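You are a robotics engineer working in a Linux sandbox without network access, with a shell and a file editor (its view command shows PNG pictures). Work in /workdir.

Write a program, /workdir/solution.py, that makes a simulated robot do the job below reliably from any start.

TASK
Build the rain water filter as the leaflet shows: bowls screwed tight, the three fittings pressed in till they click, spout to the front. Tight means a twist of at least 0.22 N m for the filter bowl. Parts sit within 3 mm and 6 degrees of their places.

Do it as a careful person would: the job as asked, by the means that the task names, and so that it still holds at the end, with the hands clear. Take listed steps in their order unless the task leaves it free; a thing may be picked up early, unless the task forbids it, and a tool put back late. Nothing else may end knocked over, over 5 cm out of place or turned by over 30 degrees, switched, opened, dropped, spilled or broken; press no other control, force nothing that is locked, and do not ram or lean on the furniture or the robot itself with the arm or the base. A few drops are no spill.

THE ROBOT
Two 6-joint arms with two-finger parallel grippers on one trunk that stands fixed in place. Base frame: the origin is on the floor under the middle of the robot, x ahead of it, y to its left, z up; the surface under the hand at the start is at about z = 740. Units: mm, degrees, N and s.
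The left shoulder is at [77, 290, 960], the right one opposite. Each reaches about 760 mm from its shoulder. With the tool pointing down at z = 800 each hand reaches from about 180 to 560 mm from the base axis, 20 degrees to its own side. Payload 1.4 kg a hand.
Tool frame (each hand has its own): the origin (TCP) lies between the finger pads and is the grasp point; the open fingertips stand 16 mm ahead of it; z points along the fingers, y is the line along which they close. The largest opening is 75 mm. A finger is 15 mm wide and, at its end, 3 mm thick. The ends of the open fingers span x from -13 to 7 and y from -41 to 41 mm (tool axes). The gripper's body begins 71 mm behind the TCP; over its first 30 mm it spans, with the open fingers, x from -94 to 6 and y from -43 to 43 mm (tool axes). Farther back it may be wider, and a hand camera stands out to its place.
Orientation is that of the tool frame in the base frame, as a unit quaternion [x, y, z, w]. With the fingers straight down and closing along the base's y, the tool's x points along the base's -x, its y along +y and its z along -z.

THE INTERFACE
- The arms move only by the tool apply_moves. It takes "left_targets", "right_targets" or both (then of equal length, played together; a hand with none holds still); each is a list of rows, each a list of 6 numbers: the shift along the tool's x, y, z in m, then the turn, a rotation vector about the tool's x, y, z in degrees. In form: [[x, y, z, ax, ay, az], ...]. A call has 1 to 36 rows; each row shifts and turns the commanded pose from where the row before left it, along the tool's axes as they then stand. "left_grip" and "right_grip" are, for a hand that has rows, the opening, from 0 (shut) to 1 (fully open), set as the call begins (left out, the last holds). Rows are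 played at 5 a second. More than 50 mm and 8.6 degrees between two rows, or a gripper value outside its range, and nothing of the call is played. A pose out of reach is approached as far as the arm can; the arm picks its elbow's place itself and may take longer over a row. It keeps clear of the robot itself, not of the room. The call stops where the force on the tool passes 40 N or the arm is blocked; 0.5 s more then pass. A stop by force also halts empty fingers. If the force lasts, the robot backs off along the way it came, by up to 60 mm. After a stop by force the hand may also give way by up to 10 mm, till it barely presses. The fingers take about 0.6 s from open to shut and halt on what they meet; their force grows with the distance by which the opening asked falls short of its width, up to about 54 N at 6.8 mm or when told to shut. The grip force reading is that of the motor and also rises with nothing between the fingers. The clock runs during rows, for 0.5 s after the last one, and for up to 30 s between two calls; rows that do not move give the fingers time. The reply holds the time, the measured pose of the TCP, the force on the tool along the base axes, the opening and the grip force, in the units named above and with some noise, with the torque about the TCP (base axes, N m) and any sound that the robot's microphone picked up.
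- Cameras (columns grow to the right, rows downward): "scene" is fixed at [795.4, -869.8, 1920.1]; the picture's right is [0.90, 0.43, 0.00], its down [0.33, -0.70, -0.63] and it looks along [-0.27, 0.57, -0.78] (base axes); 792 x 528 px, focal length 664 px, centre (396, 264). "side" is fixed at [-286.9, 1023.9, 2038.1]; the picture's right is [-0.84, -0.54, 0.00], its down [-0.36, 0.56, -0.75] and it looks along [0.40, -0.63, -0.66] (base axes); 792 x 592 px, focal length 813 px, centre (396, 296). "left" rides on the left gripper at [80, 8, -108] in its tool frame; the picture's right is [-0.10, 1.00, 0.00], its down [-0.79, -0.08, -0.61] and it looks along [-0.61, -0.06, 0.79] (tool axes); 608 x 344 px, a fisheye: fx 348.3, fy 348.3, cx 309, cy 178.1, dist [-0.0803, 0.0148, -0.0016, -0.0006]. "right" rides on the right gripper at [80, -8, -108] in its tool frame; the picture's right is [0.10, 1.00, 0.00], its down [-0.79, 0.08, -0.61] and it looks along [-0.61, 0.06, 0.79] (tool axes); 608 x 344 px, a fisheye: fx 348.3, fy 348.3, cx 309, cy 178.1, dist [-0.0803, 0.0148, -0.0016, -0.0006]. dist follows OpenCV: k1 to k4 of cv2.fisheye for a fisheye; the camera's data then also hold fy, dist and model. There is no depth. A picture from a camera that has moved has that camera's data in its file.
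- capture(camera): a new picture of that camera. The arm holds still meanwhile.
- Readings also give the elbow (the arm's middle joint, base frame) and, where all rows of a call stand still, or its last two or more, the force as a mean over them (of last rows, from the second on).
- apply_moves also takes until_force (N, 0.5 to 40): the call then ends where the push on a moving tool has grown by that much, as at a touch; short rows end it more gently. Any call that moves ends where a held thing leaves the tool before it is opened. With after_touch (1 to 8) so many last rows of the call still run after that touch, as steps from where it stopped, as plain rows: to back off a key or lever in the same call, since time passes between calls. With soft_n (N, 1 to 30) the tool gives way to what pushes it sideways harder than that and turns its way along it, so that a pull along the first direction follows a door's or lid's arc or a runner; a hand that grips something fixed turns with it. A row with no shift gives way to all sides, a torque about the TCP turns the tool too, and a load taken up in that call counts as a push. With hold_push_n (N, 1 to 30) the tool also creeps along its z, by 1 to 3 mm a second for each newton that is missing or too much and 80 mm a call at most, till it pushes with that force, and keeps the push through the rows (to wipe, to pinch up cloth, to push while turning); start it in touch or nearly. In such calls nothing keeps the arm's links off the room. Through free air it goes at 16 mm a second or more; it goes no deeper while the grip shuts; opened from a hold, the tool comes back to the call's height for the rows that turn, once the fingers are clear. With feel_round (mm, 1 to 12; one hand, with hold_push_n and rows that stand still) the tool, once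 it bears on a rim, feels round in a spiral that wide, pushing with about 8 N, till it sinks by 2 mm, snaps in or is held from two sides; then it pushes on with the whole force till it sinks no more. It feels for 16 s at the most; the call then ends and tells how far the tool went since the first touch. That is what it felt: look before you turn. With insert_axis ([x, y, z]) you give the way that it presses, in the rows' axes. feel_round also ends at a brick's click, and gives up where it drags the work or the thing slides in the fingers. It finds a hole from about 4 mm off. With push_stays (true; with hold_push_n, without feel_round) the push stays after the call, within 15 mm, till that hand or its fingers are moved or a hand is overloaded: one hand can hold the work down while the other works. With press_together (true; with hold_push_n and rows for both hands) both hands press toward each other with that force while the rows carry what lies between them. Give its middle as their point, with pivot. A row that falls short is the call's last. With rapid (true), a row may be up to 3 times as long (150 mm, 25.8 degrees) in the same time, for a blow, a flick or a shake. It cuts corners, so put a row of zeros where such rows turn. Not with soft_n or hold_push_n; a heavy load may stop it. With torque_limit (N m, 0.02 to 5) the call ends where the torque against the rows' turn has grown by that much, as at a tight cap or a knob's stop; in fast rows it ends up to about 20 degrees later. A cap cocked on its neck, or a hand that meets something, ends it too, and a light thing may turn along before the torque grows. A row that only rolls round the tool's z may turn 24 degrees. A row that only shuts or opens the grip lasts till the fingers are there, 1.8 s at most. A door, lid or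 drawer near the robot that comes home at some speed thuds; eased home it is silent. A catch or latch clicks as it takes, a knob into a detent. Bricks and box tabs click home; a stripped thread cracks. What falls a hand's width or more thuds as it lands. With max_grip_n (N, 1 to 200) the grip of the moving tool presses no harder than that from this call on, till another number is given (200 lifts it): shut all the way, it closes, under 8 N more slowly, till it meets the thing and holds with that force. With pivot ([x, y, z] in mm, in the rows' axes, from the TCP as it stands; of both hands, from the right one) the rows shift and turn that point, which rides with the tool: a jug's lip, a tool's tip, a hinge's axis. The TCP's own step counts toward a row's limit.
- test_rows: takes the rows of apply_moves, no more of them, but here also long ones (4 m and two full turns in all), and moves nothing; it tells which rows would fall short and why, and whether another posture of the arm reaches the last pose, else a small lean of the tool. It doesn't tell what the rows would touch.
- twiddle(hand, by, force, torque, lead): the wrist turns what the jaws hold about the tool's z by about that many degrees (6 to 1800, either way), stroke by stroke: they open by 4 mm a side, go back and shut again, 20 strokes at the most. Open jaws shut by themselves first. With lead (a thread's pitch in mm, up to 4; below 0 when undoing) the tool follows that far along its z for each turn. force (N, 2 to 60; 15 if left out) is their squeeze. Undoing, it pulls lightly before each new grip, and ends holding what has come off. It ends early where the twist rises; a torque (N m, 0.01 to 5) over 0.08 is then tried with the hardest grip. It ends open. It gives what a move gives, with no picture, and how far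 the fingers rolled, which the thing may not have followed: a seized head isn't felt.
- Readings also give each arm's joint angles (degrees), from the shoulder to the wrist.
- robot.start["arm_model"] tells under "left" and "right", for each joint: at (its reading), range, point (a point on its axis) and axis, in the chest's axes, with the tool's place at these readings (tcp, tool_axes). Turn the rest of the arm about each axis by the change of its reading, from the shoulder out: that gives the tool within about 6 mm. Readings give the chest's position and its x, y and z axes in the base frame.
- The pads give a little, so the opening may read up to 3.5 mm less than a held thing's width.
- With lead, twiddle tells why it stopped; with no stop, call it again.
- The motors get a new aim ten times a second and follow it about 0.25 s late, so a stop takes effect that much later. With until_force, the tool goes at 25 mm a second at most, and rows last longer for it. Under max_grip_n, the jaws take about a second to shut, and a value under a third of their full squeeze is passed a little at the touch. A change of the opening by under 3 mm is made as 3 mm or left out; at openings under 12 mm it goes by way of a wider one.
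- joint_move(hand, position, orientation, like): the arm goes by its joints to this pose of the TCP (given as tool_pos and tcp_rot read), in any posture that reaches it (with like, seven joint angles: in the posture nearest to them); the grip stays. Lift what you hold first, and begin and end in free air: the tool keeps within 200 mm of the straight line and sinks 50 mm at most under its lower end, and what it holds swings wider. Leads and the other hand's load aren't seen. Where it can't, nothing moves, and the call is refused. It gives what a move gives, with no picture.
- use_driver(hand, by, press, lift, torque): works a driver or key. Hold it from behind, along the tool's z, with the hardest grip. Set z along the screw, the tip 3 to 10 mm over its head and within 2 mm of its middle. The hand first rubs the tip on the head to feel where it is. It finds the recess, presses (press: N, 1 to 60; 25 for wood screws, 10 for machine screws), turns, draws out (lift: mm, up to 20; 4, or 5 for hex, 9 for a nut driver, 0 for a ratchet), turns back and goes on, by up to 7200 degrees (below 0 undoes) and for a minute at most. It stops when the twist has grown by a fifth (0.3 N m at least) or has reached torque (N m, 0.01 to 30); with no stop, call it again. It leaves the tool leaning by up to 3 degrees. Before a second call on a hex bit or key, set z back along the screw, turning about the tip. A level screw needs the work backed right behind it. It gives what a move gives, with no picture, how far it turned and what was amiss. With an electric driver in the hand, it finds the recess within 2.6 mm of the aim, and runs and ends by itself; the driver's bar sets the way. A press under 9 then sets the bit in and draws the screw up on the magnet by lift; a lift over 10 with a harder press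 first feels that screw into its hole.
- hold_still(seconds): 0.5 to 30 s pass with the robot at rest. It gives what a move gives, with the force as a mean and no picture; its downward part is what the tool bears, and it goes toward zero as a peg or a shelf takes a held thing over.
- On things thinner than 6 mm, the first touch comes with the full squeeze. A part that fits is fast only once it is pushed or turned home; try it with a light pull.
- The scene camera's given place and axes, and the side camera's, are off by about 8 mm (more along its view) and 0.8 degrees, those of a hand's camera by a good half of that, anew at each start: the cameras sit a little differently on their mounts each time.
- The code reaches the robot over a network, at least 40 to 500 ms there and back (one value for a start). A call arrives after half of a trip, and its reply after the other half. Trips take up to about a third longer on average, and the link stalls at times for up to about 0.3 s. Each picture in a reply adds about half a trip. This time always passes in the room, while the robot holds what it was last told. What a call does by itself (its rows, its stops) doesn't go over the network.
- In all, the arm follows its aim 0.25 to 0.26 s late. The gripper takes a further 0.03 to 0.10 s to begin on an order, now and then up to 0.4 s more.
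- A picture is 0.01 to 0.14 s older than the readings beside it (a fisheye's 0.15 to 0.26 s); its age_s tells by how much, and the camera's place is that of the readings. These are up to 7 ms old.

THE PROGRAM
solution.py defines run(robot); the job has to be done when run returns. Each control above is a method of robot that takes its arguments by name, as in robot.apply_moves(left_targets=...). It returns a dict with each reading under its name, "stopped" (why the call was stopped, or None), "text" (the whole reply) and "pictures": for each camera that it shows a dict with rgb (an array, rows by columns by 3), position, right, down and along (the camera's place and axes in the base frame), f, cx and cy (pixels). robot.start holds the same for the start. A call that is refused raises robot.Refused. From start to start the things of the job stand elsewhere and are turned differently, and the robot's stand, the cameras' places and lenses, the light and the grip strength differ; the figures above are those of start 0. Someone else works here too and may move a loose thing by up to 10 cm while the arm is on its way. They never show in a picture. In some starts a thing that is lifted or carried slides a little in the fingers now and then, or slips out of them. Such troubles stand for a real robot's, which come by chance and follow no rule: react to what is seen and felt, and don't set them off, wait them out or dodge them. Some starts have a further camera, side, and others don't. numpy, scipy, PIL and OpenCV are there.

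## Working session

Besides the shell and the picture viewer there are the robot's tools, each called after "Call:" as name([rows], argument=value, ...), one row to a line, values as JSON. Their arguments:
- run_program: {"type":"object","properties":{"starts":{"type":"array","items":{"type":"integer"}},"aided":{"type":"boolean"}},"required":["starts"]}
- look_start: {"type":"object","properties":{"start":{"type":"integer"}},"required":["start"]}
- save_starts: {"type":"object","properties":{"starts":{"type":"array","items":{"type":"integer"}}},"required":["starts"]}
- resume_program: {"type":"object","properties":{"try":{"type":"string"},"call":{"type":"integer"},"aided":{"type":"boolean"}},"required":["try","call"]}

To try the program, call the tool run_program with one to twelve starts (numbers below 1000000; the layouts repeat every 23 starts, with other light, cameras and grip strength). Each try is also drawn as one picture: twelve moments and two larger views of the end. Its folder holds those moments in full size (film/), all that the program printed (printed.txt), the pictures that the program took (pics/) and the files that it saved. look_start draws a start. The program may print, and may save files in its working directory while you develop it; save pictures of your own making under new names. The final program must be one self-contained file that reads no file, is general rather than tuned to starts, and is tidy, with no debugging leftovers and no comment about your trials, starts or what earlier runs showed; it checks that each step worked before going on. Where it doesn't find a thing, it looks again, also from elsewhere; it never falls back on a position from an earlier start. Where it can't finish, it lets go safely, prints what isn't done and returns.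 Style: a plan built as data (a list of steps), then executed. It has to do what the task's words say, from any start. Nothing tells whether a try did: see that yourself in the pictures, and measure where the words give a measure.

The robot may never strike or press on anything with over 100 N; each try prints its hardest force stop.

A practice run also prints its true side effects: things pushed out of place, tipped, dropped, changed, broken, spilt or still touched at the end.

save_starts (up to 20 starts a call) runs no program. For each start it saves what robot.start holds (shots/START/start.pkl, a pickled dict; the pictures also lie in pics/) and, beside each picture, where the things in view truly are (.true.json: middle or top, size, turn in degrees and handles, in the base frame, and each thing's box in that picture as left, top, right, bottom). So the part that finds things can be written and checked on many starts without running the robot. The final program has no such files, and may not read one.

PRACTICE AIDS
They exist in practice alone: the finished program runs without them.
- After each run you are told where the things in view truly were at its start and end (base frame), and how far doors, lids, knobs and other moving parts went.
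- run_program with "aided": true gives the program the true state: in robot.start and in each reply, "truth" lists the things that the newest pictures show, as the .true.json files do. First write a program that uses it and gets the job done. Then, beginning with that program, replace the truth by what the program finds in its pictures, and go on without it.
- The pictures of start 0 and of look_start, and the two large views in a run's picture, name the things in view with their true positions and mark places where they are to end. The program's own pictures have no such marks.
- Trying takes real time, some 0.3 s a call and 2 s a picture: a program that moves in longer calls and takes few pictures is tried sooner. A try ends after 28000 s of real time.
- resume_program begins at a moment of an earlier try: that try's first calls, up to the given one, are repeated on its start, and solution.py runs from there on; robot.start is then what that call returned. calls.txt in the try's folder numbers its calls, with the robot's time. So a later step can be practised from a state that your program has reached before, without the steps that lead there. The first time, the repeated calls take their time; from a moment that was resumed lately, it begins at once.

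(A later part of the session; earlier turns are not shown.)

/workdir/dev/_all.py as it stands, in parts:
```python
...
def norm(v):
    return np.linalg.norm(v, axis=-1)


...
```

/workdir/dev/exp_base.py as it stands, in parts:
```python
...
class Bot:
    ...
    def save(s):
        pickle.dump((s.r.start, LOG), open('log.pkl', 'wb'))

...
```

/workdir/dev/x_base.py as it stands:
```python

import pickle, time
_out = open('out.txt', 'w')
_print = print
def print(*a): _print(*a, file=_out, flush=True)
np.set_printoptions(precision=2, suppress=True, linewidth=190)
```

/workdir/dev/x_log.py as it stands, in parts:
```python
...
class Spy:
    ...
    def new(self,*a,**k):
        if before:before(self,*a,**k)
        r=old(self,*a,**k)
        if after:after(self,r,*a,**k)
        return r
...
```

```bash
cd /workdir; awk '$1>=425 && $1<505 || /Trouble/' runs/035_start26/out.txt | cut -c1-190 | head -40; echo; awk '$1>=100 && $1<130' runs/035_start31/out.txt | cut -c1-190;  echo; awk '$1>=725 && $1<820' runs/035_start21/out.txt | cut -c1-190
```

```text
 428  988    swing -2 torque 0.58 [-0.6,0.9,-0.1]
 429  989    swing -3 torque 0.65 [-0.6,0.9,-0.3]
 430  990    swing -4 torque 0.98 [-0.7,0.8,-0.5]
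 434  997   turned -1114.5 free torque [8.6,11.0,14.0]
 434  997 == place bowl -105.0 cpu69
 434  997  take bowl r q[-32,52,92,-3,54,-38] tilt53 roll0 o75
 439 1016   aim at[570,-515,770] tilt91 | true-est[-2.6,1.4,-2.5] tilt91 175/350
 442 1021   gripped 55.3 miss [1.0,0.1,0.4] 
 446 1034   inhand [0.0] [0.0,0.0,0.0] 11/157 21/144 o51.8 at[538,-246,922] tilt1 | true-est[4.7,24.9,3.8] tilt17 bias None
 446 1034   lower r q[-8,55,68,60,55,88] tilt37 roll0 o75 to [540.0,-245.0,786.8]
Trouble: something is in the way of the right arm.
 462 1059  recover
Trouble: the bowl has slipped out of the hand.
 467 1079  recover
 469 1082 == place bowl -105.0 cpu71
 469 1082  SEEK bowl at[485,-482,789] tilt0 | true-est[58.1,260.8,136.7] tilt17 21/144
 499 1165 STOP stopped in row 14 (right hand): the held thing left the tool; the commanded pose is now the measured one
 499 1165 heard: thud, thud, thud
Trouble: the right arm was stopped: stopped in row 14 (right hand): the held thing left the tool; the commanded pose is now the measured one.
 499 1165  recover
 500 1166 heard: thud
 502 1168 == place bowl -105.0 cpu76
 502 1168  SEEK bowl at[485,-482,789] tilt0 | true-est[-212.9,15.8,202.7] tilt81 21/546
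Trouble: the bowl is nowhere to be seen.
Trouble: the bowl is nowhere to be seen.
Trouble: no bowl is at hand.
Trouble: no bowl is at hand.

 100  224   confirm at[540,-50,777] tilt0 | true-est[0.1,0.1,-1.6] tilt0 80/109
 100  224 == place seal 85.0 cpu43
 100  224  take seal l q[1,23,135,28,80,73] tilt7 roll0 o27
 105  240   aim at[319,223,759] tilt0 | true-est[1.2,-0.3,0.5] tilt0 106/133
 120  262    settle [[-1.8,3.7,3.1],[-3.3,0.1,3.0],[-3.7,0.7,3.0],[-4.4,0.0,2.8],[-4.3,2.0,3.1],[-5.5,-1.3,2.8]] F [-2.2,5.1,18.8]
 121  264   gripped 4.1 miss [4.2,-5.7,2.8] 
 124  274   inhand [-1.9] [4.6,-0.2,-0.3] 113/129 118/132 o4.1 at[536,39,822] tilt3 | true-est[0.6,0.2,-1.0] tilt2 bias [0.3,0.0,0.1]
 126  276   inhand [-0.1] [0.1,0.2,0.1] 120/135 119/133 o4.1 at[538,46,822] tilt0 | true-est[0.6,0.1,-1.2] tilt1 bias [0.0,-0.0,0.0]
 126  276   lower l q[20,64,51,67,77,112] tilt10 roll2 o27 to [540.0,45.0,786.8]

 730 1890   aim at[380,-336,775] tilt1 yaw135 | true-est[1.9,2.6,0.9] tilt0 yaw136 139/236
 735 1901   gripped 19.5 miss [0.2,0.3,-0.5] 
 739 1914   inhand [0.0] [0.0,0.0,0.0] 7/73 10/74 o19.5 at[585,-289,837] tilt0 yaw-15 | true-est[0.4,-5.5,-4.5] tilt22 yaw-12 bias None
 739 1914   lower r q[-7,64,51,62,69,99] tilt22 roll0 o43 to [590.0,-268.0,776.9]
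 747 1932    push 3 [-1.1,-180.2,36.9] F [1.8,0.2,5.4]
 747 1932    down [-1.1,-2.2,0.0] F [1.8,0.2,5.4]
 752 1941   confirm at[585,-288,802] tilt1 yaw-11 | true-est[-1.0,-6.8,-3.9] tilt22 yaw-11 35/85
 752 1941 == press spout -178.0 cpu97
 752 1941   astray -78.6 at[585,-288,802] tilt1 yaw-11 | true-est[-1.0,-6.8,-3.9] tilt22 yaw-11 35/85
 756 1957   aim at[586,-288,802] tilt0 yaw-11 | true-est[-2.0,-7.2,-4.4] tilt22 yaw-11 35/85
 759 1963   gripped 19.5 miss [0.4,-0.9,0.6] r q[-6,65,47,63,46,-82] tilt45 roll0 o33
 760 1968   astray -78.6 at[585,-288,802] tilt1 yaw-11 | true-est[-1.0,-6.8,-3.9] tilt22 yaw-11 35/85
 765 1976  SEEK spout at[570,-268,801] tilt0 yaw-90 | true-est[-7.8,-1.0,-2.9] tilt21 yaw-89 25/103
 771 1991   found at[562,-269,798] tilt19 yaw-89 | true-est[-0.3,-0.3,-0.2] tilt21 yaw-89 191/283
 771 1991  recover
 773 1997 == place spout -178.0 cpu101
 773 1997  take spout r q[4,36,109,-14,92,4] tilt48 roll1 o43
 777 2013   aim at[563,-268,799] tilt21 yaw-90 | true-est[-0.9,-0.8,-1.1] tilt21 yaw-89 109/159
 782 2024   gripped 19.8 miss [1.2,-0.3,1.1] 
 785 2032   inhand [0.0] [0.0,0.0,0.0] 47/128 14/115 o19.8 at[570,-267,836] tilt0 yaw-89 | true-est[0.4,-0.6,-0.0] tilt1 yaw-89 bias [0.3,-0.3,0.3]
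 785 2032   lower r q[4,47,79,24,93,4] tilt30 roll0 o33 to [590.0,-268.0,776.9]
 789 2042    push 3 [-0.8,-177.5,35.9] F [0.3,-0.9,5.5]
 789 2042    down [-1.1,0.8,-1.3] F [0.3,-0.9,5.5]
 794 2050   confirm at[570,-273,801] tilt2 yaw-79 | true-est[-0.9,4.7,-0.1] tilt2 yaw-91 57/81
 794 2050 == press spout -178.0 cpu107
 794 2050   astray -10.5 at[570,-273,801] tilt2 yaw-79 | true-est[-0.9,4.7,-0.1] tilt2 yaw-91 57/81
 796 2055   aim at[570,-272,801] tilt0 yaw-79 | true-est[-1.1,3.7,-0.5] tilt2 yaw-91 57/81
 801 2066   gripped 19.5 miss [0.9,0.3,0.3] r q[3,55,62,42,82,-21] tilt22 roll0 o33
 802 2068   astray -10.5 at[570,-273,801] tilt2 yaw-79 | true-est[-0.9,4.7,-0.1] tilt2 yaw-91 57/81
 803 2068   astray 12.4 at[570,-264,801] tilt4 yaw-102 | true-est[-1.0,-0.2,-0.1] tilt2 yaw-101 48/118
 804 2071   astray 12.4 at[570,-264,801] tilt4 yaw-102 | true-est[-1.0,-0.2,-0.1] tilt2 yaw-101 48/118
 805 2071   astray -1.7 at[569,-269,801] tilt2 yaw-88 | true-est[-0.2,-0.3,-0.5] tilt2 yaw-89 65/128
 806 2074   astray -1.7 at[569,-269,801] tilt2 yaw-88 | true-est[-0.2,-0.3,-0.5] tilt2 yaw-89 65/128
 807 2074   astray 2.4 at[569,-268,801] tilt6 yaw-92 | true-est[-0.3,0.4,0.0] tilt2 yaw-91 70/123
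 808 2076   astray 2.4 at[569,-268,801] tilt6 yaw-92 | true-est[-0.3,0.4,0.0] tilt2 yaw-91 70/123
 809 2076   astray -1.2 at[569,-269,801] tilt4 yaw-88 | true-est[-0.2,-0.3,-0.5] tilt2 yaw-88 58/125
 810 2079    push 6 [-0.0,-177.4,34.8] F [-7.1,1.3,8.3]
 811 2082    push 12 [-0.1,-177.8,34.7] F [-5.4,0.4,8.7]
 812 2084 heard: snap
 812 2084    push 17 [0.3,-177.7,33.8] F [-3.1,0.5,8.4]
 817 2098 END pics 98 cpu109
```

```bash
cd /workdir; export OMP_NUM_THREADS=1 OPENBLAS_NUM_THREADS=1; ls runs/035_start26/look_4[3-9]*.pkl | tr '\n' ' '; python3 dev/show.py 035_start26 full 45 439 446 473 475; cp v/a.png v/b.png;  python3 dev/show.py 035_start21 spout 45 727 730 739 752; python3 -c "
from PIL import Image
a,b=Image.open('/workdir/v/b.png'),Image.open('/workdir/v/a.png');c=Image.new('RGB',(a.width,a.height+b.height));c.paste(a,(0,0));c.paste(b,(0,a.height));c.save('/workdir/v/a.png')"; awk '$1>=700 && $1<770' runs/035_start34/out.txt | cut -c1-190
```

```text
runs/035_start26/look_437.pkl runs/035_start26/look_439.pkl runs/035_start26/look_44.pkl runs/035_start26/look_446.pkl runs/035_start26/look_47.pkl runs/035_start26/look_472.pkl runs/035_start26/look_474.pkl runs/035_start26/look_476.pkl runs/035_start26/look_478.pkl runs/035_start26/look_480.pkl runs/035_start26/look_482.pkl runs/035_start26/look_485.pkl runs/035_start26/look_487.pkl runs/035_start26/look_489.pkl runs/035_start26/look_491.pkl runs/035_start26/look_493.pkl runs/035_start26/look_495.pkl runs/035_start26/look_497.pkl  700 1494    push 3 [-2.0,152.1,36.9] F [-0.1,0.2,3.1]
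 700 1494    down [-2.1,1.9,-0.2] F [-0.1,0.2,3.1]
 705 1500   confirm at[590,60,795] tilt0 | true-est[0.1,0.1,-0.3] tilt0 29/70
 705 1500 == press gauge 150.0 cpu79
 707 1503   aim at[590,60,795] tilt0 | true-est[0.0,-0.0,-0.3] tilt0 29/70
 713 1512   gripped 34.7 miss [0.1,-1.0,0.7] l q[19,62,53,38,65,-34] tilt37 roll0 o58
 714 1514    push 6 [-0.2,149.9,33.5] F [-0.6,1.4,9.5]
 715 1516    push 12 [-0.3,150.0,33.4] F [-5.0,3.3,8.7]
 716 1518 heard: snap
 716 1518    push 17 [-0.6,150.6,32.7] F [-5.1,1.9,9.6]
 720 1525 == place spout -178.0 cpu80
 720 1525  take spout r q[-10,49,95,61,78,20] tilt28 roll5 o43
 725 1545   aim at[354,-306,763] tilt9 yaw59 | true-est[2.5,-1.4,0.6] tilt9 yaw59 148/192
 728 1550   gripped 19.7 miss [-0.1,1.3,-0.6] 
 731 1559   inhand [-5.1] [-4.4,-0.1,19.5] 12/68 3/70 o19.7 at[590,-286,815] tilt5 yaw-15 | true-est[-3.9,-1.4,9.2] tilt14 yaw-26 bias None
 733 1562   inhand [0.1] [-0.2,0.4,-0.1] 20/89 1/96 o19.7 at[587,-290,845] tilt1 yaw-15 | true-est[-4.7,-1.1,9.4] tilt19 yaw-26 bias None
 733 1562   lower r q[-10,62,52,62,64,100] tilt27 roll0 o43 to [590.0,-268.0,776.9]
 739 1573    push 3 [-1.6,-182.2,23.6] F [-5.0,-0.1,4.2]
 739 1573    down [-1.6,-4.2,-13.3] F [-5.0,-0.1,4.2]
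 744 1580   confirm at[580,-286,802] tilt2 yaw-25 | true-est[-1.4,-6.3,-3.2] tilt18 yaw-26 43/78
 744 1580 == press spout -178.0 cpu85
 744 1580   astray -64.8 at[580,-286,802] tilt2 yaw-25 | true-est[-1.4,-6.3,-3.2] tilt18 yaw-26 43/78
 748 1593   aim at[581,-286,803] tilt0 yaw-25 | true-est[-2.4,-5.7,-3.6] tilt18 yaw-26 43/78
 755 1605   gripped 19.7 miss [-0.4,-0.0,-1.3] r q[-1,58,56,52,64,-59] tilt30 roll0 o33
 756 1608   astray -64.8 at[580,-286,802] tilt2 yaw-25 | true-est[-1.4,-6.3,-3.2] tilt18 yaw-26 43/78
 761 1615  SEEK spout at[570,-268,801] tilt0 yaw-90 | true-est[-6.8,1.0,-0.9] tilt18 yaw-92 24/103
 767 1629   found at[564,-267,800] tilt18 yaw-91 | true-est[-1.0,0.3,-0.1] tilt17 yaw-92 206/288
 767 1629  recover
 769 1634 == place spout -178.0 cpu89
 769 1634  take spout r q[4,39,98,4,90,-5] tilt39 roll-5 o33 back
```

View /workdir/v/a.png

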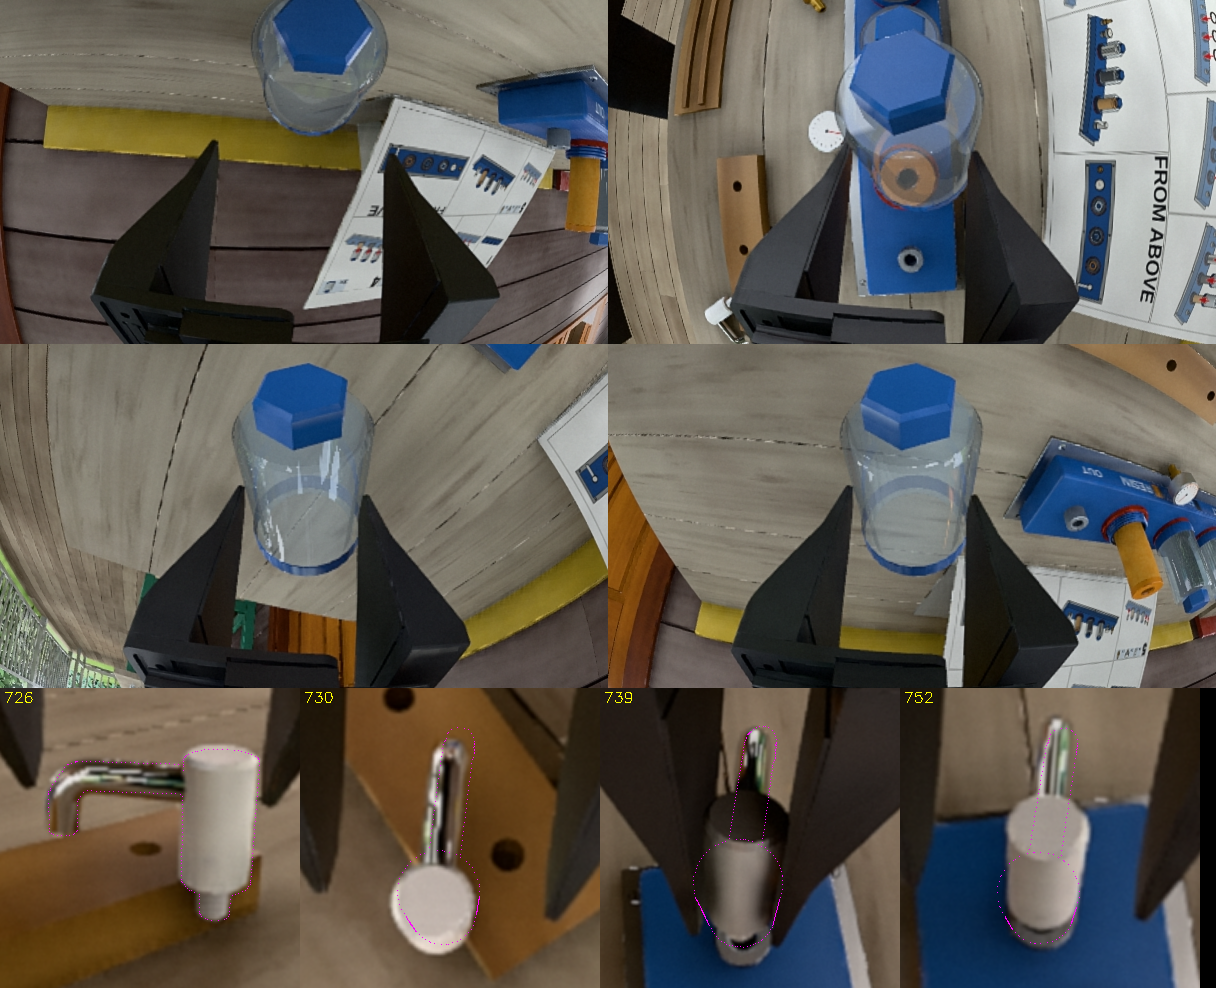

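```bash
cd /workdir; python3 - <<'E'
import glob,re,numpy as np
sh={}
for f in sorted(glob.glob('runs/*/out.txt')):
    run=f.split('/')[1]
    if run<'020':continue
    kind='';w=0
    for l in open(f):
        m=re.search(r' take (\w+)',l)
        if m:kind=m.group(1)
        m=re.search(r'gripped ([\d.]+)',l)
        if m:w=float(m.group(1))
        m=re.search(r'inhand \[(.*?)\] (\[.*?\]) (\d+)/(\d+) (\d+)/(\d+) o([\d.]+).*?tilt(\d+)(?: yaw\S+)?(?: \| true-est(\[.*?\]) tilt(\d+))?',l)
        if m:
            r=float(m.group(1));d=np.array(eval(m.group(2)));e=np.array(eval(m.group(9) or '[0,0,0]'));o=float(m.group(7))
            s=max(int(m.group(3))/(int(m.group(4))+8),int(m.group(5))/(int(m.group(6))+8))
            sh.setdefault(kind,[]).append((s,o-w))
            if abs(r)>4 or np.linalg.norm(d)>5.5 or np.linalg.norm(e)>6 or abs(o-w)>1:print(run,kind,w,l.strip()[:150])
for k,v in sh.items():print(k,len(v),np.round(np.sort(np.array(v)[:,0])[:8],2),np.round(np.sort(np.array(v)[:,1])[[0,1,2,-1]],1))
E
grep -h -B3 "left the tool" runs/0[23]*/out.txt | cut -c1-150 | grep -v Trouble | head -30
```

```text
020_start1 bowl 55.0 424 1044   inhand [0.5] [-1.8,0.0,-1.4] 66/162 64/155 o54.8 at[538,-242,917] tilt1 | true-est[3.0,-1.9,-5.2] tilt3 bias None
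020_start5 bowl 54.6 416 1028   inhand [1.2] [0.6,-0.0,0.9] 91/265 91/267 o54.6 at[490,-98,918] tilt2 | true-est[1.6,-4.9,-3.5] tilt1 bias None
020_start7 bowl 55.1 303  759   inhand [4.3] [0.0,-0.4,-2.5] 47/155 53/163 o55.1 at[482,-102,915] tilt6 | true-est[1.2,-0.1,-2.9] tilt2 bias None
020_start9 bowl 54.7 195  538   inhand [-5.9] [0.9,-0.1,-1.6] 55/197 77/214 o54.7 at[534,45,920] tilt5 | true-est[3.2,-1.2,-0.9] tilt1 bias None
022_start9 gauge 35.0 658 1782   inhand [-10.4] [-3.3,0.1,-0.0] 45/94 60/95 o35.0 at[543,111,832] tilt11 | true-est[1.6,-2.7,-0.2] tilt3 bias None
022_start9 spout 19.4 857 2301   inhand [6.3] [0.8,0.0,2.9] 43/114 102/151 o19.4 at[522,-209,836] tilt6 yaw-103 | true-est[0.2,-3.1,-0.8] tilt1 yaw-104 bias None
022_start9 spout 19.4 859 2304   inhand [-7.8] [-3.4,-0.2,0.0] 41/97 55/115 o19.4 at[522,-218,835] tilt8 yaw-104 | true-est[-0.3,-1.2,0.2] tilt7 yaw-106 bias None
026_start15 bowl 55.0 213  570   inhand [-3.4] [12.5,0.0,10.5] 20/160 4/170 o54.9 at[535,-2,907] tilt3 | true-est[0.9,-0.6,-1.5] tilt1 bias None
026_start16 seal 4.2 80  237   inhand [9.0] [-0.7,0.0,-1.2] 114/146 109/143 o4.2 at[487,-2,829] tilt9 | true-est[1.3,0.8,0.4] tilt11 bias [0.4,-0.1,-0.1]
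026_start16 gauge 34.6 712 1892   inhand [-0.9] [-3.8,0.6,5.3] 34/53 61/97 o34.6 at[293,46,787] tilt62 | true-est[1.1,1.8,5.1] tilt62 bias None
026_start4 hose 18.6 686 1586   inhand [0.6] [6.6,-0.1,0.5] 9/66 23/61 o18.6 at[530,55,820] tilt2 | true-est[1.9,1.7,-0.7] tilt3 bias [-0.2,1.6,0.6]
029_start17 gauge 34.6 628 1566   inhand [-1.2] [4.0,0.3,-2.8] 32/63 43/64 o34.6 at[340,436,798] tilt91 | true-est[2.1,-2.1,-6.9] tilt91 bias None
029_start17 gauge 34.6 630 1570   inhand [-2.1] [0.4,0.2,-0.5] 41/63 43/64 o34.6 at[344,441,800] tilt101 | true-est[1.5,-0.8,-8.6] tilt99 bias None
029_start20 spout 19.3 739 1850   inhand [11.7] [0.1,-0.2,7.4] 62/132 53/127 o19.3 at[470,-157,834] tilt11 yaw-101 | true-est[-0.4,-4.7,-0.8] tilt1 yaw-104 bias None
029_start20 spout 19.6 858 2124   inhand [0.1] [-0.0,0.1,-0.5] 27/125 2/117 o19.3 at[470,-175,836] tilt1 yaw-75 | true-est[3.4,16.5,-3.3] tilt2 yaw-124 bias None
029_start22 gauge 34.3 787 1848   inhand [-0.0] [4.6,0.4,-8.4] 32/54 55/56 o34.3 at[370,417,799] tilt90 | true-est[7.2,-8.3,-0.0] tilt91 bias None
029_start22 gauge 34.3 789 1850   inhand [0.0] [0.1,0.1,-0.2] 55/56 55/56 o34.3 at[375,409,798] tilt90 | true-est[6.0,-9.0,-0.0] tilt91 bias None
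035_start21 spout 19.5 739 1914   inhand [0.0] [0.0,0.0,0.0] 7/73 10/74 o19.5 at[585,-289,837] tilt0 yaw-15 | true-est[0.4,-5.5,-4.5] tilt22 yaw-12 bias None
035_start26 bowl 55.3 446 1034   inhand [0.0] [0.0,0.0,0.0] 11/157 21/144 o51.8 at[538,-246,922] tilt1 | true-est[4.7,24.9,3.8] tilt17 bias None
035_start34 spout 19.7 731 1559   inhand [-5.1] [-4.4,-0.1,19.5] 12/68 3/70 o19.7 at[590,-286,815] tilt5 yaw-15 | true-est[-3.9,-1.4,9.2] tilt14 yaw-26 bias None
035_start34 spout 19.7 733 1562   inhand [0.1] [-0.2,0.4,-0.1] 20/89 1/96 o19.7 at[587,-290,845] tilt1 yaw-15 | true-est[-4.7,-1.1,9.4] tilt19 yaw-26 bias None
seal 80 [0.67 0.68 0.69 0.71 0.73 0.73 0.73 0.74] [-0.4 -0.3 -0.3  0. ]
resin 24 [0.6  0.6  0.6  0.61 0.61 0.62 0.63 0.64] [-0.2  0.   0.   0. ]
carbon 25 [0.6  0.7  0.71 0.72 0.73 0.74 0.75 0.75] [-0.7 -0.4  0.   0. ]
pleated 24 [0.45 0.61 0.65 0.66 0.66 0.67 0.67 0.67] [-0.2  0.   0.   0. ]
bowl 89 [0.12 0.14 0.19 0.31 0.31 0.31 0.31 0.31] [-3.5 -0.7 -0.7  0.3]
hose 35 [0.18 0.22 0.23 0.23 0.23 0.24 0.24 0.25] [-0.3 -0.1  0.   0.4]
gauge 42 [0.08 0.24 0.32 0.34 0.38 0.41 0.42 0.43] [-0.4 -0.3 -0.3  0. ]
spout 34 [0.12 0.16 0.16 0.2  0.21 0.22 0.3  0.31] [-0.3 -0.1  0.   0. ]
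 185  494  take carbon cartridge l q[-1,46,83,25,91,2] tilt30 roll0 o58
 190  509   aim at[566,309,782] tilt0 | true-est[-1.4,-1.9,-1.2] tilt0 197/232
 193  516   gripped 33.8 miss [1.1,0.3,0.1] 
 195  522 STOP stopped in row 7 (left hand): the held thing left the tool; the commanded pose is now the measured one
--
 467 1079  recover
 469 1082 == place bowl -105.0 cpu71
 469 1082  SEEK bowl at[485,-482,789] tilt0 | true-est[58.1,260.8,136.7] tilt17 21/144
 499 1165 STOP stopped in row 14 (right hand): the held thing left the tool; the commanded pose is now the measured one
 499 1165 heard: thud, thud, thud
--
 584 1243  take hose tail r q[33,47,92,45,96,-39] tilt7 roll0 o30
 589 1260   aim at[396,-148,748] tilt90 | true-est[-3.4,1.6,1.6] tilt90 79/117
 594 1268   gripped 18.7 miss [-0.3,-1.0,-0.8] 
 595 1270 STOP stopped in row 7 (right hand): the held thing left the tool; the commanded pose is now the measured one
```

```bash
cd /workdir; wc -l src/*.py; cat mk.sh; ls dev runs | head -150
```

```text
   177 src/a_geometry.py
   157 src/b_shapes.py
   137 src/c_things.py
   344 src/d_vision.py
   155 src/dz_search.py
   183 src/e_arm.py
   269 src/f_cell.py
   221 src/g_plan.py
   565 src/h_work.py
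  2208 total
#!/bin/bash
cd /workdir; cat src/*.py dev/x_base.py "$@" > solution.py; python3 -m py_compile solution.py && rm -rf __pycache__
dev:
V.npy
_all.py
brief.sh
carve.py
carve2.py
data.py
dims.py
e1.py
e10.py
e11.py
e2.py
e3.py
e4.py
e5.py
e6.py
e7.py
e8.py
e9.py
e_arm.py
e_phys.py
err1.py
err2.py
err3.py
exp_base.py
fing.py
fit1.py
fit2.py
fit3.py
fit_005_start13.pkl
fit_005_start14.pkl
fit_005_start2.pkl
fit_006_start14.pkl
kin.py
layouts.pkl
layouts.py
lib.py
mont.py
p1.py
p2.py
poses_005_start13.pkl
poses_005_start14.pkl
poses_005_start2.pkl
poses_006_start14.pkl
show.py
sub.py
t1.py
t10.py
t11.py
t12.py
t2.py
t20.py
t21.py
t22.py
t3.py
t30.py
t31.py
t32.py
t33.py
t34.py
t35.py
t36.py
t37.py
t4.py
t40.py
t5.py
t6.py
t7.py
t8.py
t9.py
truth.py
views.pkl
vis.py
world.py
x_base.py
x_blk.py
x_grip.py
x_log.py
x_self.py
x_sync.py
zoom.py

runs:
002_start1
004_start0
005_start13
005_start14
005_start2
006_start14
007_start13
008_start14
009_start14
010_start0
010_start10
010_start6
011_start11
011_start16
011_start20
011_start22
011_start7
011_start8
012_start13
013_start13
014_start13
015_start13
016_start13
017_start13
018_start0
019_start0
019_start10
019_start2
019_start6
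020_start1
020_start3
020_start5
020_start7
020_start8
020_start9
021_start3
022_start9
023_start5
023_start8
023_start9
024_start9
025_start9
026_start11
026_start12
026_start14
026_start15
026_start16
026_start4
027_start12
028_start12
029_start17
029_start18
029_start19
029_start20
029_start21
029_start22
030_start21
031_start21
032_start21
033_start21
034_start21
035_start12
035_start21
035_start26
035_start31
035_start34
035_start41
```

```bash
cd /workdir; sed -n 1,420p src/h_work.py
```

```text
# ---------------------------------------------------------------- keeping track of the things

INVENTORY = [(LEAFLET, 1), (BOWL, 3), *[(kind, 1) for kind in CARTRIDGES.values()], (SEAL_REST, 1), (HOLDER, 1),
             (SEAL, 3), (HOSE_TAIL, 1), (GAUGE, 1), (SPOUT, 1)]


class Watcher:
    """Finds the things, notices when one is no longer where it was, and finds it again."""

    def __init__(self, cell):
        self.cell = cell

    def find_manifold(self):
        cell = self.cell
        shots = [Shot(picture, stated_pose(picture), []) for picture in cell.robot.start['pictures'].values()]
        cell.unknown = [([block('dark', (200, 900), (-800, 800), (TABLE, TABLE + 110))], np.eye(4))]
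        for arm, swing in itertools.product(cell.arms.values(), (25, 0, 45)):
            pose = find_manifold(shots)
            if pose is not None:
                cell.manifold = Thing(MANIFOLD, pose)
                cell.unknown = [([block('dark', (-300, 300), (-700, 700), (0, 100)),
                                  block('dark', (105, 400), (-320, 250), (0, 290))], pose)]
                return
            cell.travel(arm, np.array([swing, 0, 85, 65, 90, 0.0]))
            pictures = [cell.robot.capture(camera=name)['pictures'][name] for name in (arm.hand, 'scene')]
            shots = [Shot(picture, stated_pose(picture), []) for picture in pictures] + shots[:4]
        raise Trouble('the manifold is nowhere to be seen')

    def sweep(self, calibrate=False):
        """Pictures of the whole table."""
        cell, shots = self.cell, []
        points = cell.table_points()
        wanted = np.full(len(points), 2)
        for arm in cell.arms.values():
            new = cell.calibrate(arm) if calibrate else self.views(apply(cell.manifold.pose, (0, 0, DECK)), 400, 1, arm)
            for shot in new[:3:2]:
                wanted -= shot.sees(points, 22) & (norm(points - shot.pose[:3, 3]) < 520)
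            shots += new + list(cell.sweep(arm, points, wanted, new[0]))
        for shot in shots:
            shot.pose = shot.arm.calibration.camera(shot.q, shot.sighting)
        return shots

    def whole_table(self, shots):
        centre = self.cell.manifold.pose[:2, 3]
        return Search(shots, centre - (330, 640), centre + (390, 640))

    def survey(self):
        """Finds everything; returns the cartridge that the label of each neck asks for."""
        cell = self.cell
        self.find_manifold()
        for arm in cell.arms.values():
            arm.calibration.learn_mount(Shot(cell.robot.start['pictures'][arm.hand], None, arm.tints), arm.opening)
        shots = self.sweep(calibrate=True)
        labels = self.read_labels(shots)
        for _ in range(3):
            search, missing = self.whole_table(shots), []
            for kind, count in INVENTORY:
                count -= sum(thing.kind is kind for thing in cell.things)
                fits = search.find(kind, cell.scenery(), count) if count else []
                cell.things += [Thing(kind, kind.tidy(fit.pose)) for fit in fits]
                missing += [kind] * (count - len(fits))
            if not missing:
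                break
            shots = self.sweep()
        if any(kind in SEATS for kind in missing):
            raise Trouble('not found: ' + ', '.join(kind.name for kind in missing))
        cell.unknown = [(cell.unknown[0][0][1:], cell.manifold.pose)] if LEAFLET in missing else []
        return labels

    def read_labels(self, shots):
        points = apply(self.cell.manifold.pose, [(-42, y + LABEL_OFFSET, LABEL_HEIGHT) for y in NECKS])
        seen = np.array([shot.sees(points) & (shot.pose[2, 3] - TABLE < 1.5 * (points[:, 0] - shot.pose[0, 3])) for shot in shots])
        shares = {colour: (np.array([pick(shot.map(colour), shot.pixels(points)) for shot in shots]) * seen).sum(0) / (seen.sum(0) + 1)
                  for colour in CARTRIDGES}
        order = max(itertools.permutations(CARTRIDGES), key=lambda order: sum(shares[c][k] for k, c in enumerate(order)))
        return {y: CARTRIDGES[colour] for y, colour in zip(NECKS, order)}

    def look(self, arm, *but):
        """Takes a picture, and marks as lost what it should show but does not."""
        shot = self.cell.look(arm)
        camera = inv(shot.pose)
        for thing in self.cell.standing(self.cell.manifold, *but):
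            distance = norm(apply(camera, thing.middle))
            if thing.seat is None and distance < 380 and shot.sees(apply(thing.pose, thing.kind.skin)).mean() > 0.75:
                scenery = self.cell.scenery(thing) + arm.load()
                fit = fit_thing(thing.kind, thing.pose, level_spread(thing.kind, thing.pose, 3, 2, 1, 3), [shot], scenery, (5, 2.5))
                thing.lost = fit.expected > 25 and fit.share < (0.08 if thing.faint else 0.15)
        return shot

    def views(self, point, distance, count, arm=None, start=0, across=(0, 0, 0)):
        """Pictures of a place from different sides, by the given arm or else the nearer one, rather across a direction."""
        cell, shots, used = self.cell, [], []
        arms = sorted(cell.arms.values(), key=lambda a: (a is not arm, -SIDE[a.hand] * point[1]))
        sides = np.roll([(-40, 40), (35, 50), (0, 75), (0, 25), (-70, 55), (70, 35)], -start, 0)
        for arm in arms:
            angles = sides + (cell.bearing(arm, point), 0)
            along = np.abs((rz(angles[:, 0]) @ ry(angles[:, 1]))[:, :3, 0] @ across) > 0.65
            for azimuth, depression in angles[np.argsort(along, kind='stable')]:
                posture = cell.viewpoint(arm, point, azimuth, depression, distance) if len(shots) < count else None
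                if posture is not None and all(np.abs(posture - q).max() > 10 for q in used):
                    cell.travel(arm, posture)
                    shots.append(cell.look(arm))
                    used.append(posture)
        if not shots:
            raise Trouble('a place cannot be looked at')
        return shots

    def refit(self, thing, shots, sideways=3.0, upward=2.0, lean=2.0):
        """Takes the thing's pose from the pictures, or marks it as lost; tells whether they show it."""
        kind = thing.kind
        swivels = (0, 14, -14, 28, -28) if kind is SPOUT and thing.pose[2, 2] > 0.9 else (0,)
        fit = max((fit_thing(kind, pose, level_spread(kind, pose, sideways, upward, lean, 6), shots, self.cell.scenery(thing))
                   for pose in thing.pose @ rz(np.array(swivels, float))), key=lambda fit: fit.share)
        thing.lost = not thing.shows_in(fit)
        if not thing.lost:
            thing.pose = kind.tidy(fit.pose)
        return not thing.lost

    def seek(self, thing):
        """Looks for a lost thing, first round where it was and then everywhere."""
        kind, middle, was = thing.kind, thing.middle, thing.pose
        rests = list(kind.rests)
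        for base in self.cell.standing() if kind in SEATS else ():
            if base.kind in FIRM and (np.abs(apply(inv(base.pose), middle)) < base.kind.corners.max(0) + 90).all():
                tops = [FIRM[base.kind]] + [NECK_TOP] * (base.kind is MANIFOLD and kind in (SEAL, BOWL))
                rests += [(turned, on, heights) for turned, raised, heights in kind.rests if not raised for on in tops]
        shots = []
        for attempt in range(3):
            if attempt < 2:
                shots += self.views(middle, 230 + 100 * attempt, 3, start=3 * attempt)
            search = Search(shots, middle[:2] - 190, middle[:2] + 190) if attempt < 2 else self.whole_table(self.sweep())
            for fit in search.find(kind, self.cell.scenery(), 1, rests, lean=6, hints=[was]):
                thing.pose, thing.lost = kind.tidy(fit.pose), False
                thing.faint = norm(thing.middle - middle) < 4
                if norm(thing.middle - middle) < 50 or self.refit(thing, self.views(thing.middle, 190, 2), lean=4):
                    return
                thing.pose = was
        thing.missed += 1
        if kind not in SEATS:
            thing.lost = False
            return
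        if thing.missed > 1:
            self.cell.things.remove(thing)
        raise Trouble(f'the {kind.name} is nowhere to be seen')

    def catch_up(self):
        for thing in list(self.cell.things):
            if thing.lost:
                self.seek(thing)


# ---------------------------------------------------------------- handling the things

HOPS = [np.zeros(3)] + [apply(rz(angle), (radius, 0, 0)) for radius, angles in
                        ((2.0, (0, 180, 60, 240, 120, 300)), (3.8, (0, 180, 30, 210, 330, 150, 60, 240, 300, 120, 90, 270)))
                        for angle in np.array(angles, float)]


class Builder:
    """Does the steps of the plan."""
    PITCH = 3.0

    def __init__(self, robot):
        self.cell = Cell(robot)
        self.watcher = Watcher(self.cell)
        self.way_out = {}

    def seat_pose(self, y, height, yaw=180.0):
        return self.cell.manifold.pose @ shift(0, y, height) @ rz(yaw)

    def goals(self, kind, y):
        """The ways of setting a part into its seat; the spout may face anywhere that it can be turned back from."""
        seat, turns = SEATS[kind], [0.0]
        if not kind.round:
            spout = next(t for t in self.cell.things if t.kind is kind)
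            turns += Planner(self.cell, spout).turnable(self.seat_pose(y, seat.release))
        return [Station(self.seat_pose(y, seat.release, 180.0 + turn), seat.clear - seat.release, seat.rim - seat.release,
                        abs(turn) / 60, care=1) for turn in turns]

    def seated(self, kind, y):
        return next((t for t in self.cell.things if t.kind is kind and t.seat == y), None)

    def spare(self, kind):
        things = [t for t in self.cell.things if t.kind is kind and t.seat is None]
        if not things:
            raise Trouble(f'no {kind.name} is at hand')
        return things

    def sits(self, thing, y):
        seat = SEATS[thing.kind]
        x, dy, z = apply(inv(self.seat_pose(y, 0)), thing.pose[:3, 3])
        lowest = seat.loose if thing.kind is BOWL and not thing.threaded else seat.home
        return (not thing.lost and math.hypot(x, dy) < 3.5 and lowest - 4.5 < z < seat.loose + 4.5
                and angle_between(thing.pose[:3, 2], UP) < (6 if thing.kind is SEAL else 10))

    # -- grasping and letting go

    def approach(self, thing, hold, pose):
        """Takes the open hand to the thing's side and returns a picture from there."""
        cell, arm = self.cell, hold.arm
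        cell.travel(arm, arm.joints(shift(HOVER * hold.way) @ pose @ hold.tool), hold.opening)
        shot = self.watcher.look(arm, thing)
        if any(other.lost and norm(other.middle - thing.middle) < 220 for other in cell.things):
            raise Trouble(f'something has moved near the {thing.kind.name}')
        return shot

    def grip(self, kind, hold, goal, force=200):
        arm = hold.arm
        self.way_out[arm] = hold
        arm.settle(goal, 25 * hold.way, tolerance=1.3, along=1.3)
        arm.wait(5, 0, max_grip_n=force)
        if not max(0.3 * kind.width, kind.width - 5.5) < arm.opening < kind.width + 2.5:
            raise Trouble(f'the fingers have not got the {kind.name}')

    def let_go(self, kind, hold):
        arm = hold.arm
        arm.relax()
        arm.wait(3, kind.width + 9)
        arm.held = None
        arm.wait(2, hold.opening)
        arm.withdraw(HOVER * hold.way)
        self.way_out.pop(arm, None)

    def sidestep(self, thing, hold, tool):
        """The shift along the fingers' line that keeps the open fingers off the thing's neighbours."""
        steps, balls = np.linspace(-1, 1, 9) * min((hold.opening - thing.kind.width) / 2, 6), gripper_balls(hold.opening)
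        points = np.concatenate([apply(shift(far * hold.way) @ tool @ shift(0, steps, 0), balls[:, :3]) for far in (3, 12, 24)], 1)
        room = gaps(points, np.tile(balls[:, 3], 3), self.cell.scenery(thing), 4)
        return shift(0, 0.0 if thing.kind is SEAL else steps[np.argmax(room - 0.3 * np.abs(steps))], 0)

    def take(self, thing, hold):
        arm, kind = hold.arm, thing.kind
        shots = self.watcher.views(thing.middle, 145 + kind.radius, 1, arm, across=thing.pose[:3, 2]) if kind is not SEAL else []
        shots.append(self.approach(thing, hold, thing.pose))
        if not self.watcher.refit(thing, shots, 2.5, 1.2):
            raise Trouble(f'the {kind.name} is not where it was')
        spin = heading((inv(thing.pose) @ hold.station.pose)[:3, 0]) if kind.round else 0.0
        thing_pose = thing.pose @ rz(spin)
        pose = shots[-1].bias @ thing_pose
        thing.lost, thing.seat = True, None
        tips = apply(thing_pose @ hold.tool, finger_sections(kind.width)[:, 0].reshape(-1, 3))
        rise = np.clip(min(TABLE + 1.5, thing.middle[2] - 4.5) - tips[:, 2].min(), 0, 4)
        self.grip(kind, hold, shift(0, 0, rise) @ pose @ hold.tool @ self.sidestep(thing, hold, thing_pose @ hold.tool))
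        x, _, z, _, turn, _ = untwist(inv(arm.tool) @ pose @ hold.tool)
        thing.lost, arm.held, arm.grasp = False, thing, twist((x, 0, z, 0, turn, 0)) @ inv(hold.tool)
        arm.width = arm.opening
        arm.withdraw(hold.station.lift * UP)
        del self.way_out[arm]

    def check_hand(self, arm):
        """Looks at how the thing lies in the hand; returns the picture."""
        kind = arm.held.kind
        if arm.opening < arm.width - min(4, 0.5 * arm.width):
            raise Trouble(f'the {kind.name} has slipped out of the hand')
        shot = self.watcher.look(arm)
        tool, roll = shot.pose @ inv(arm.calibration.mount()), 5 if kind is SEAL else 1
        pose = tool @ arm.grasp

        def fit_from(start, far, turn, radii):
            spread = spread_about(start, tool, far, 0.4, far, roll, turn, roll)
            return fit_thing(kind, start, spread, [shot], self.cell.scenery(), radii, slack=0.2)

        def likelier(fit, other, factor):
            return other if other.agreeing > factor * fit.agreeing + 5 and other.share > fit.share else fit

        end_on = abs(unit(pose[:3, 3] - shot.pose[:3, 3]) @ pose[:3, 2]) > 0.9
        turn, wide = 0.5 if end_on else 2, (9, 6, 4, 2.5, 1.5)
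        fit = likelier(fit_from(pose, 1.3, turn, (3, 2, 1.5)), fit_from(pose, 4, turn, wide), 1.15)
        if fit.share < 0.3:
            ways = (pose[:3, 2], tool[:3, 2])
            slid = [shift(far * way) @ pose for way in ways for far in (-22, -11, 11, 22)]
            slid += [tool @ ry(angle) @ arm.grasp for angle in (-32.0, -16.0, 0.0, 16.0, 32.0)]
            fit = likelier(fit, max((fit_from(start, 3, 6, wide) for start in slid), key=lambda other: other.share), 2)
        if fit.share > 0.2:
            arm.grasp = inv(tool) @ fit.pose
        return shot

    def lower(self, arm, station, goal):
        """Sets the held thing down; where it stands on the rim of its hole, tries beside that spot."""
        foot, heights = arm.grasp[:3, 3], []
        if station.lift > 60:
            arm.settle(shift(0, 0, station.lift - 12) @ goal, 12 * UP, foot, 1.5)
            arm.glide(shift(0, 0, 20) @ goal, 5)

        def attempt(hop):
            at = shift(hop) @ goal
            arm.settle(shift(0, 0, station.entry + 5) @ at, 15 * UP, foot, 0.7 if station.care == 1 else 1.5, 2)
            arm.glide(shift(0, 0, -2) @ at, 2.5)
            if station.entry:
                arm.push([3] * 3, foot, arm.q)
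            return arm.miss(goal, foot)

        for hop in HOPS:
            *aside, height = attempt(hop)
            heights.append(height)
            if station.entry and norm(aside) > 6.5 and height < 0:
                break
            if not station.entry or height < max(0.5 * station.entry, min(max(heights), station.entry + 2) - 3.5):
                return
        raise Trouble(f'the {arm.held.kind.name} does not go into its hole')

    def put(self, arm, *choices):
        """Puts the held thing on the best of the first stations that allow it, else aside; returns the station."""
        thing = arm.held
        planner = Planner(self.cell, thing)
        for _ in range(3):
            hold = next(filter(None, (planner.landing(arm, stations) for stations in choices)), None)
            hold = hold or planner.landing(arm, planner.waysides()) or planner.landing(arm, planner.makeshifts(arm))
            if not hold:
                raise Trouble(f'there is no place for the {thing.kind.name}')
            tool, grasp = hold.station.pose @ hold.tool, arm.grasp
            self.cell.travel(arm, arm.joints(shift(0, 0, hold.station.lift) @ tool))
            shot = self.check_hand(arm)
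            if alike(thing.kind, grasp, arm.grasp, 3, 5):
                break
        self.way_out[arm] = hold
        self.lower(arm, hold.station, shot.bias @ tool @ grasp @ inv(arm.grasp))
        thing.pose = tool @ grasp
        self.let_go(thing.kind, hold)
        return hold.station

    def confirm(self, arm, thing, pose, sideways=3.0, upward=1.0):
        """Looks whether the thing is near the pose, and looks for it if not."""
        thing.pose = pose
        if not self.watcher.refit(thing, [self.watcher.look(arm, thing)], sideways, upward):
            self.watcher.seek(thing)

    def recover(self):
        """Gets the hands free and empty after a step has failed."""
        for arm in self.cell.arms.values():
            hold = self.way_out.pop(arm, None)
            arm.snags += [arm.joints(hold.station.pose @ hold.tool)] if hold else []
            arm.wait(2)
            if arm.held and arm.opening < arm.width - min(4, 0.5 * arm.width):
                arm.held.pose = shift(*arm.tool[:2, 3], TABLE)
                arm.held.lost, arm.held = True, None
            if hold and not arm.held:
                arm.relax()
                arm.wait(3, hold.opening)
            if hold or not arm.synced:
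                rise = hold.way * HOVER if hold and not arm.held else UP * (hold.station.lift if hold else 30)
                with contextlib.suppress(Trouble):
                    arm.withdraw(rise)
            if arm.held:
                thing = arm.held
                self.put(arm)
                self.confirm(arm, thing, thing.pose)

    def abandon(self, arm):
        """Lowers the held thing straight down till it touches something, and lets go there."""
        with contextlib.suppress(Trouble):
            arm.withdraw((TABLE - 3 - apply(arm.tool @ arm.grasp, arm.held.kind.corners)[:, 2].min()) * UP, 4, until_force=8)
        arm.wait(4, arm.held.kind.width + 15)
        arm.held = None
        arm.withdraw(HOVER * UP)

    # -- the steps

    def clear(self, kind, y):
        """Moves a fitting aside while that can be done, if the bowls would bar the way to it."""
        self.watcher.catch_up()
        thing = self.spare(kind)[0]
        bowls = [(BOWL.pieces, self.seat_pose(neck, SEATS[BOWL].home)) for neck in NECKS]
        planner = Planner(self.cell, thing, bowls)
        now, later = (planner.costs(Station(thing.pose, present=present)).min() for present in (True, False))
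        if later > now + 3:
            _, hold, station = planner.first_leg(self.goals(kind, y), direct=False)
            if hold:
                self.take(thing, hold)
                self.put(hold.arm, [station])
                self.confirm(hold.arm, thing, thing.pose)

    def carry(self, things, y):
        """Takes the handiest of some like things to the seat, or to a place on the way there."""
        kind = things[0].kind
        goals, seat = self.goals(kind, y), SEATS[kind]
        legs = [(*Planner(self.cell, thing).first_leg(goals), thing) for thing in things]
        _, hold, station, thing = min(legs, key=lambda leg: leg[0])
        if not hold:
            raise Trouble(f'there is no grasp for the {kind.name}')
        self.take(thing, hold)
        if self.put(hold.arm, [station], goals) in goals:
            self.confirm(hold.arm, thing, shift(0, 0, seat.loose - seat.release) @ thing.pose, 0.8, 2)
        else:
            self.confirm(hold.arm, thing, thing.pose)

    def place(self, kind, y):
        """Brings a part of the kind to its seat."""
        for _ in range(7):
            self.watcher.catch_up()
            for thing in self.cell.things:
                if thing.kind is kind and thing.seat in (None, y) and not thing.fast:
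                    thing.seat = y if self.sits(thing, y) else None
            if self.seated(kind, y):
                return
            spare = self.spare(kind)
            self.carry([t for t in spare if norm(t.middle[:2] - self.seat_pose(y, 0)[:2, 3]) < 55] or spare, y)
        raise Trouble(f'the {kind.name} does not sit in its place')

    def swing(self, arm, goal, start, end, force=0.0):
        """Turns the hand about a seat's axis; goal gives the tool's pose for an angle."""
        angles = np.linspace(start, end, int(abs(end - start) / 6) + 2)[1:]
        extra = arm.bend_for(-force * UP, arm.tool[:3, 3])
        aims = arm.aims_for(arm.joints(np.array([goal(a) for a in angles])), extra)
        arm.play(aims + aims[-1:] * 2)
        return abs(arm.torque[2])

    def screw(self, kind, y):
        """Turns a bowl down its thread and tightens it."""
        thing, seat = self.seated(kind, y), SEATS[kind]
        hold, stroke = Planner(self.cell, thing).turning_hold(self.seat_pose(y, seat.home), -360)
        if not hold:
            raise Trouble('there is no grasp for turning the bowl')
        arm, pose = hold.arm, self.seat_pose(y, thing.pose[2, 3] - TABLE)
        bias, turned = self.approach(thing, hold, pose).bias, 0.0

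        def goal(angle):
            height = max(pose[2, 3] - TABLE - self.PITCH * turned / 360, seat.home)
```

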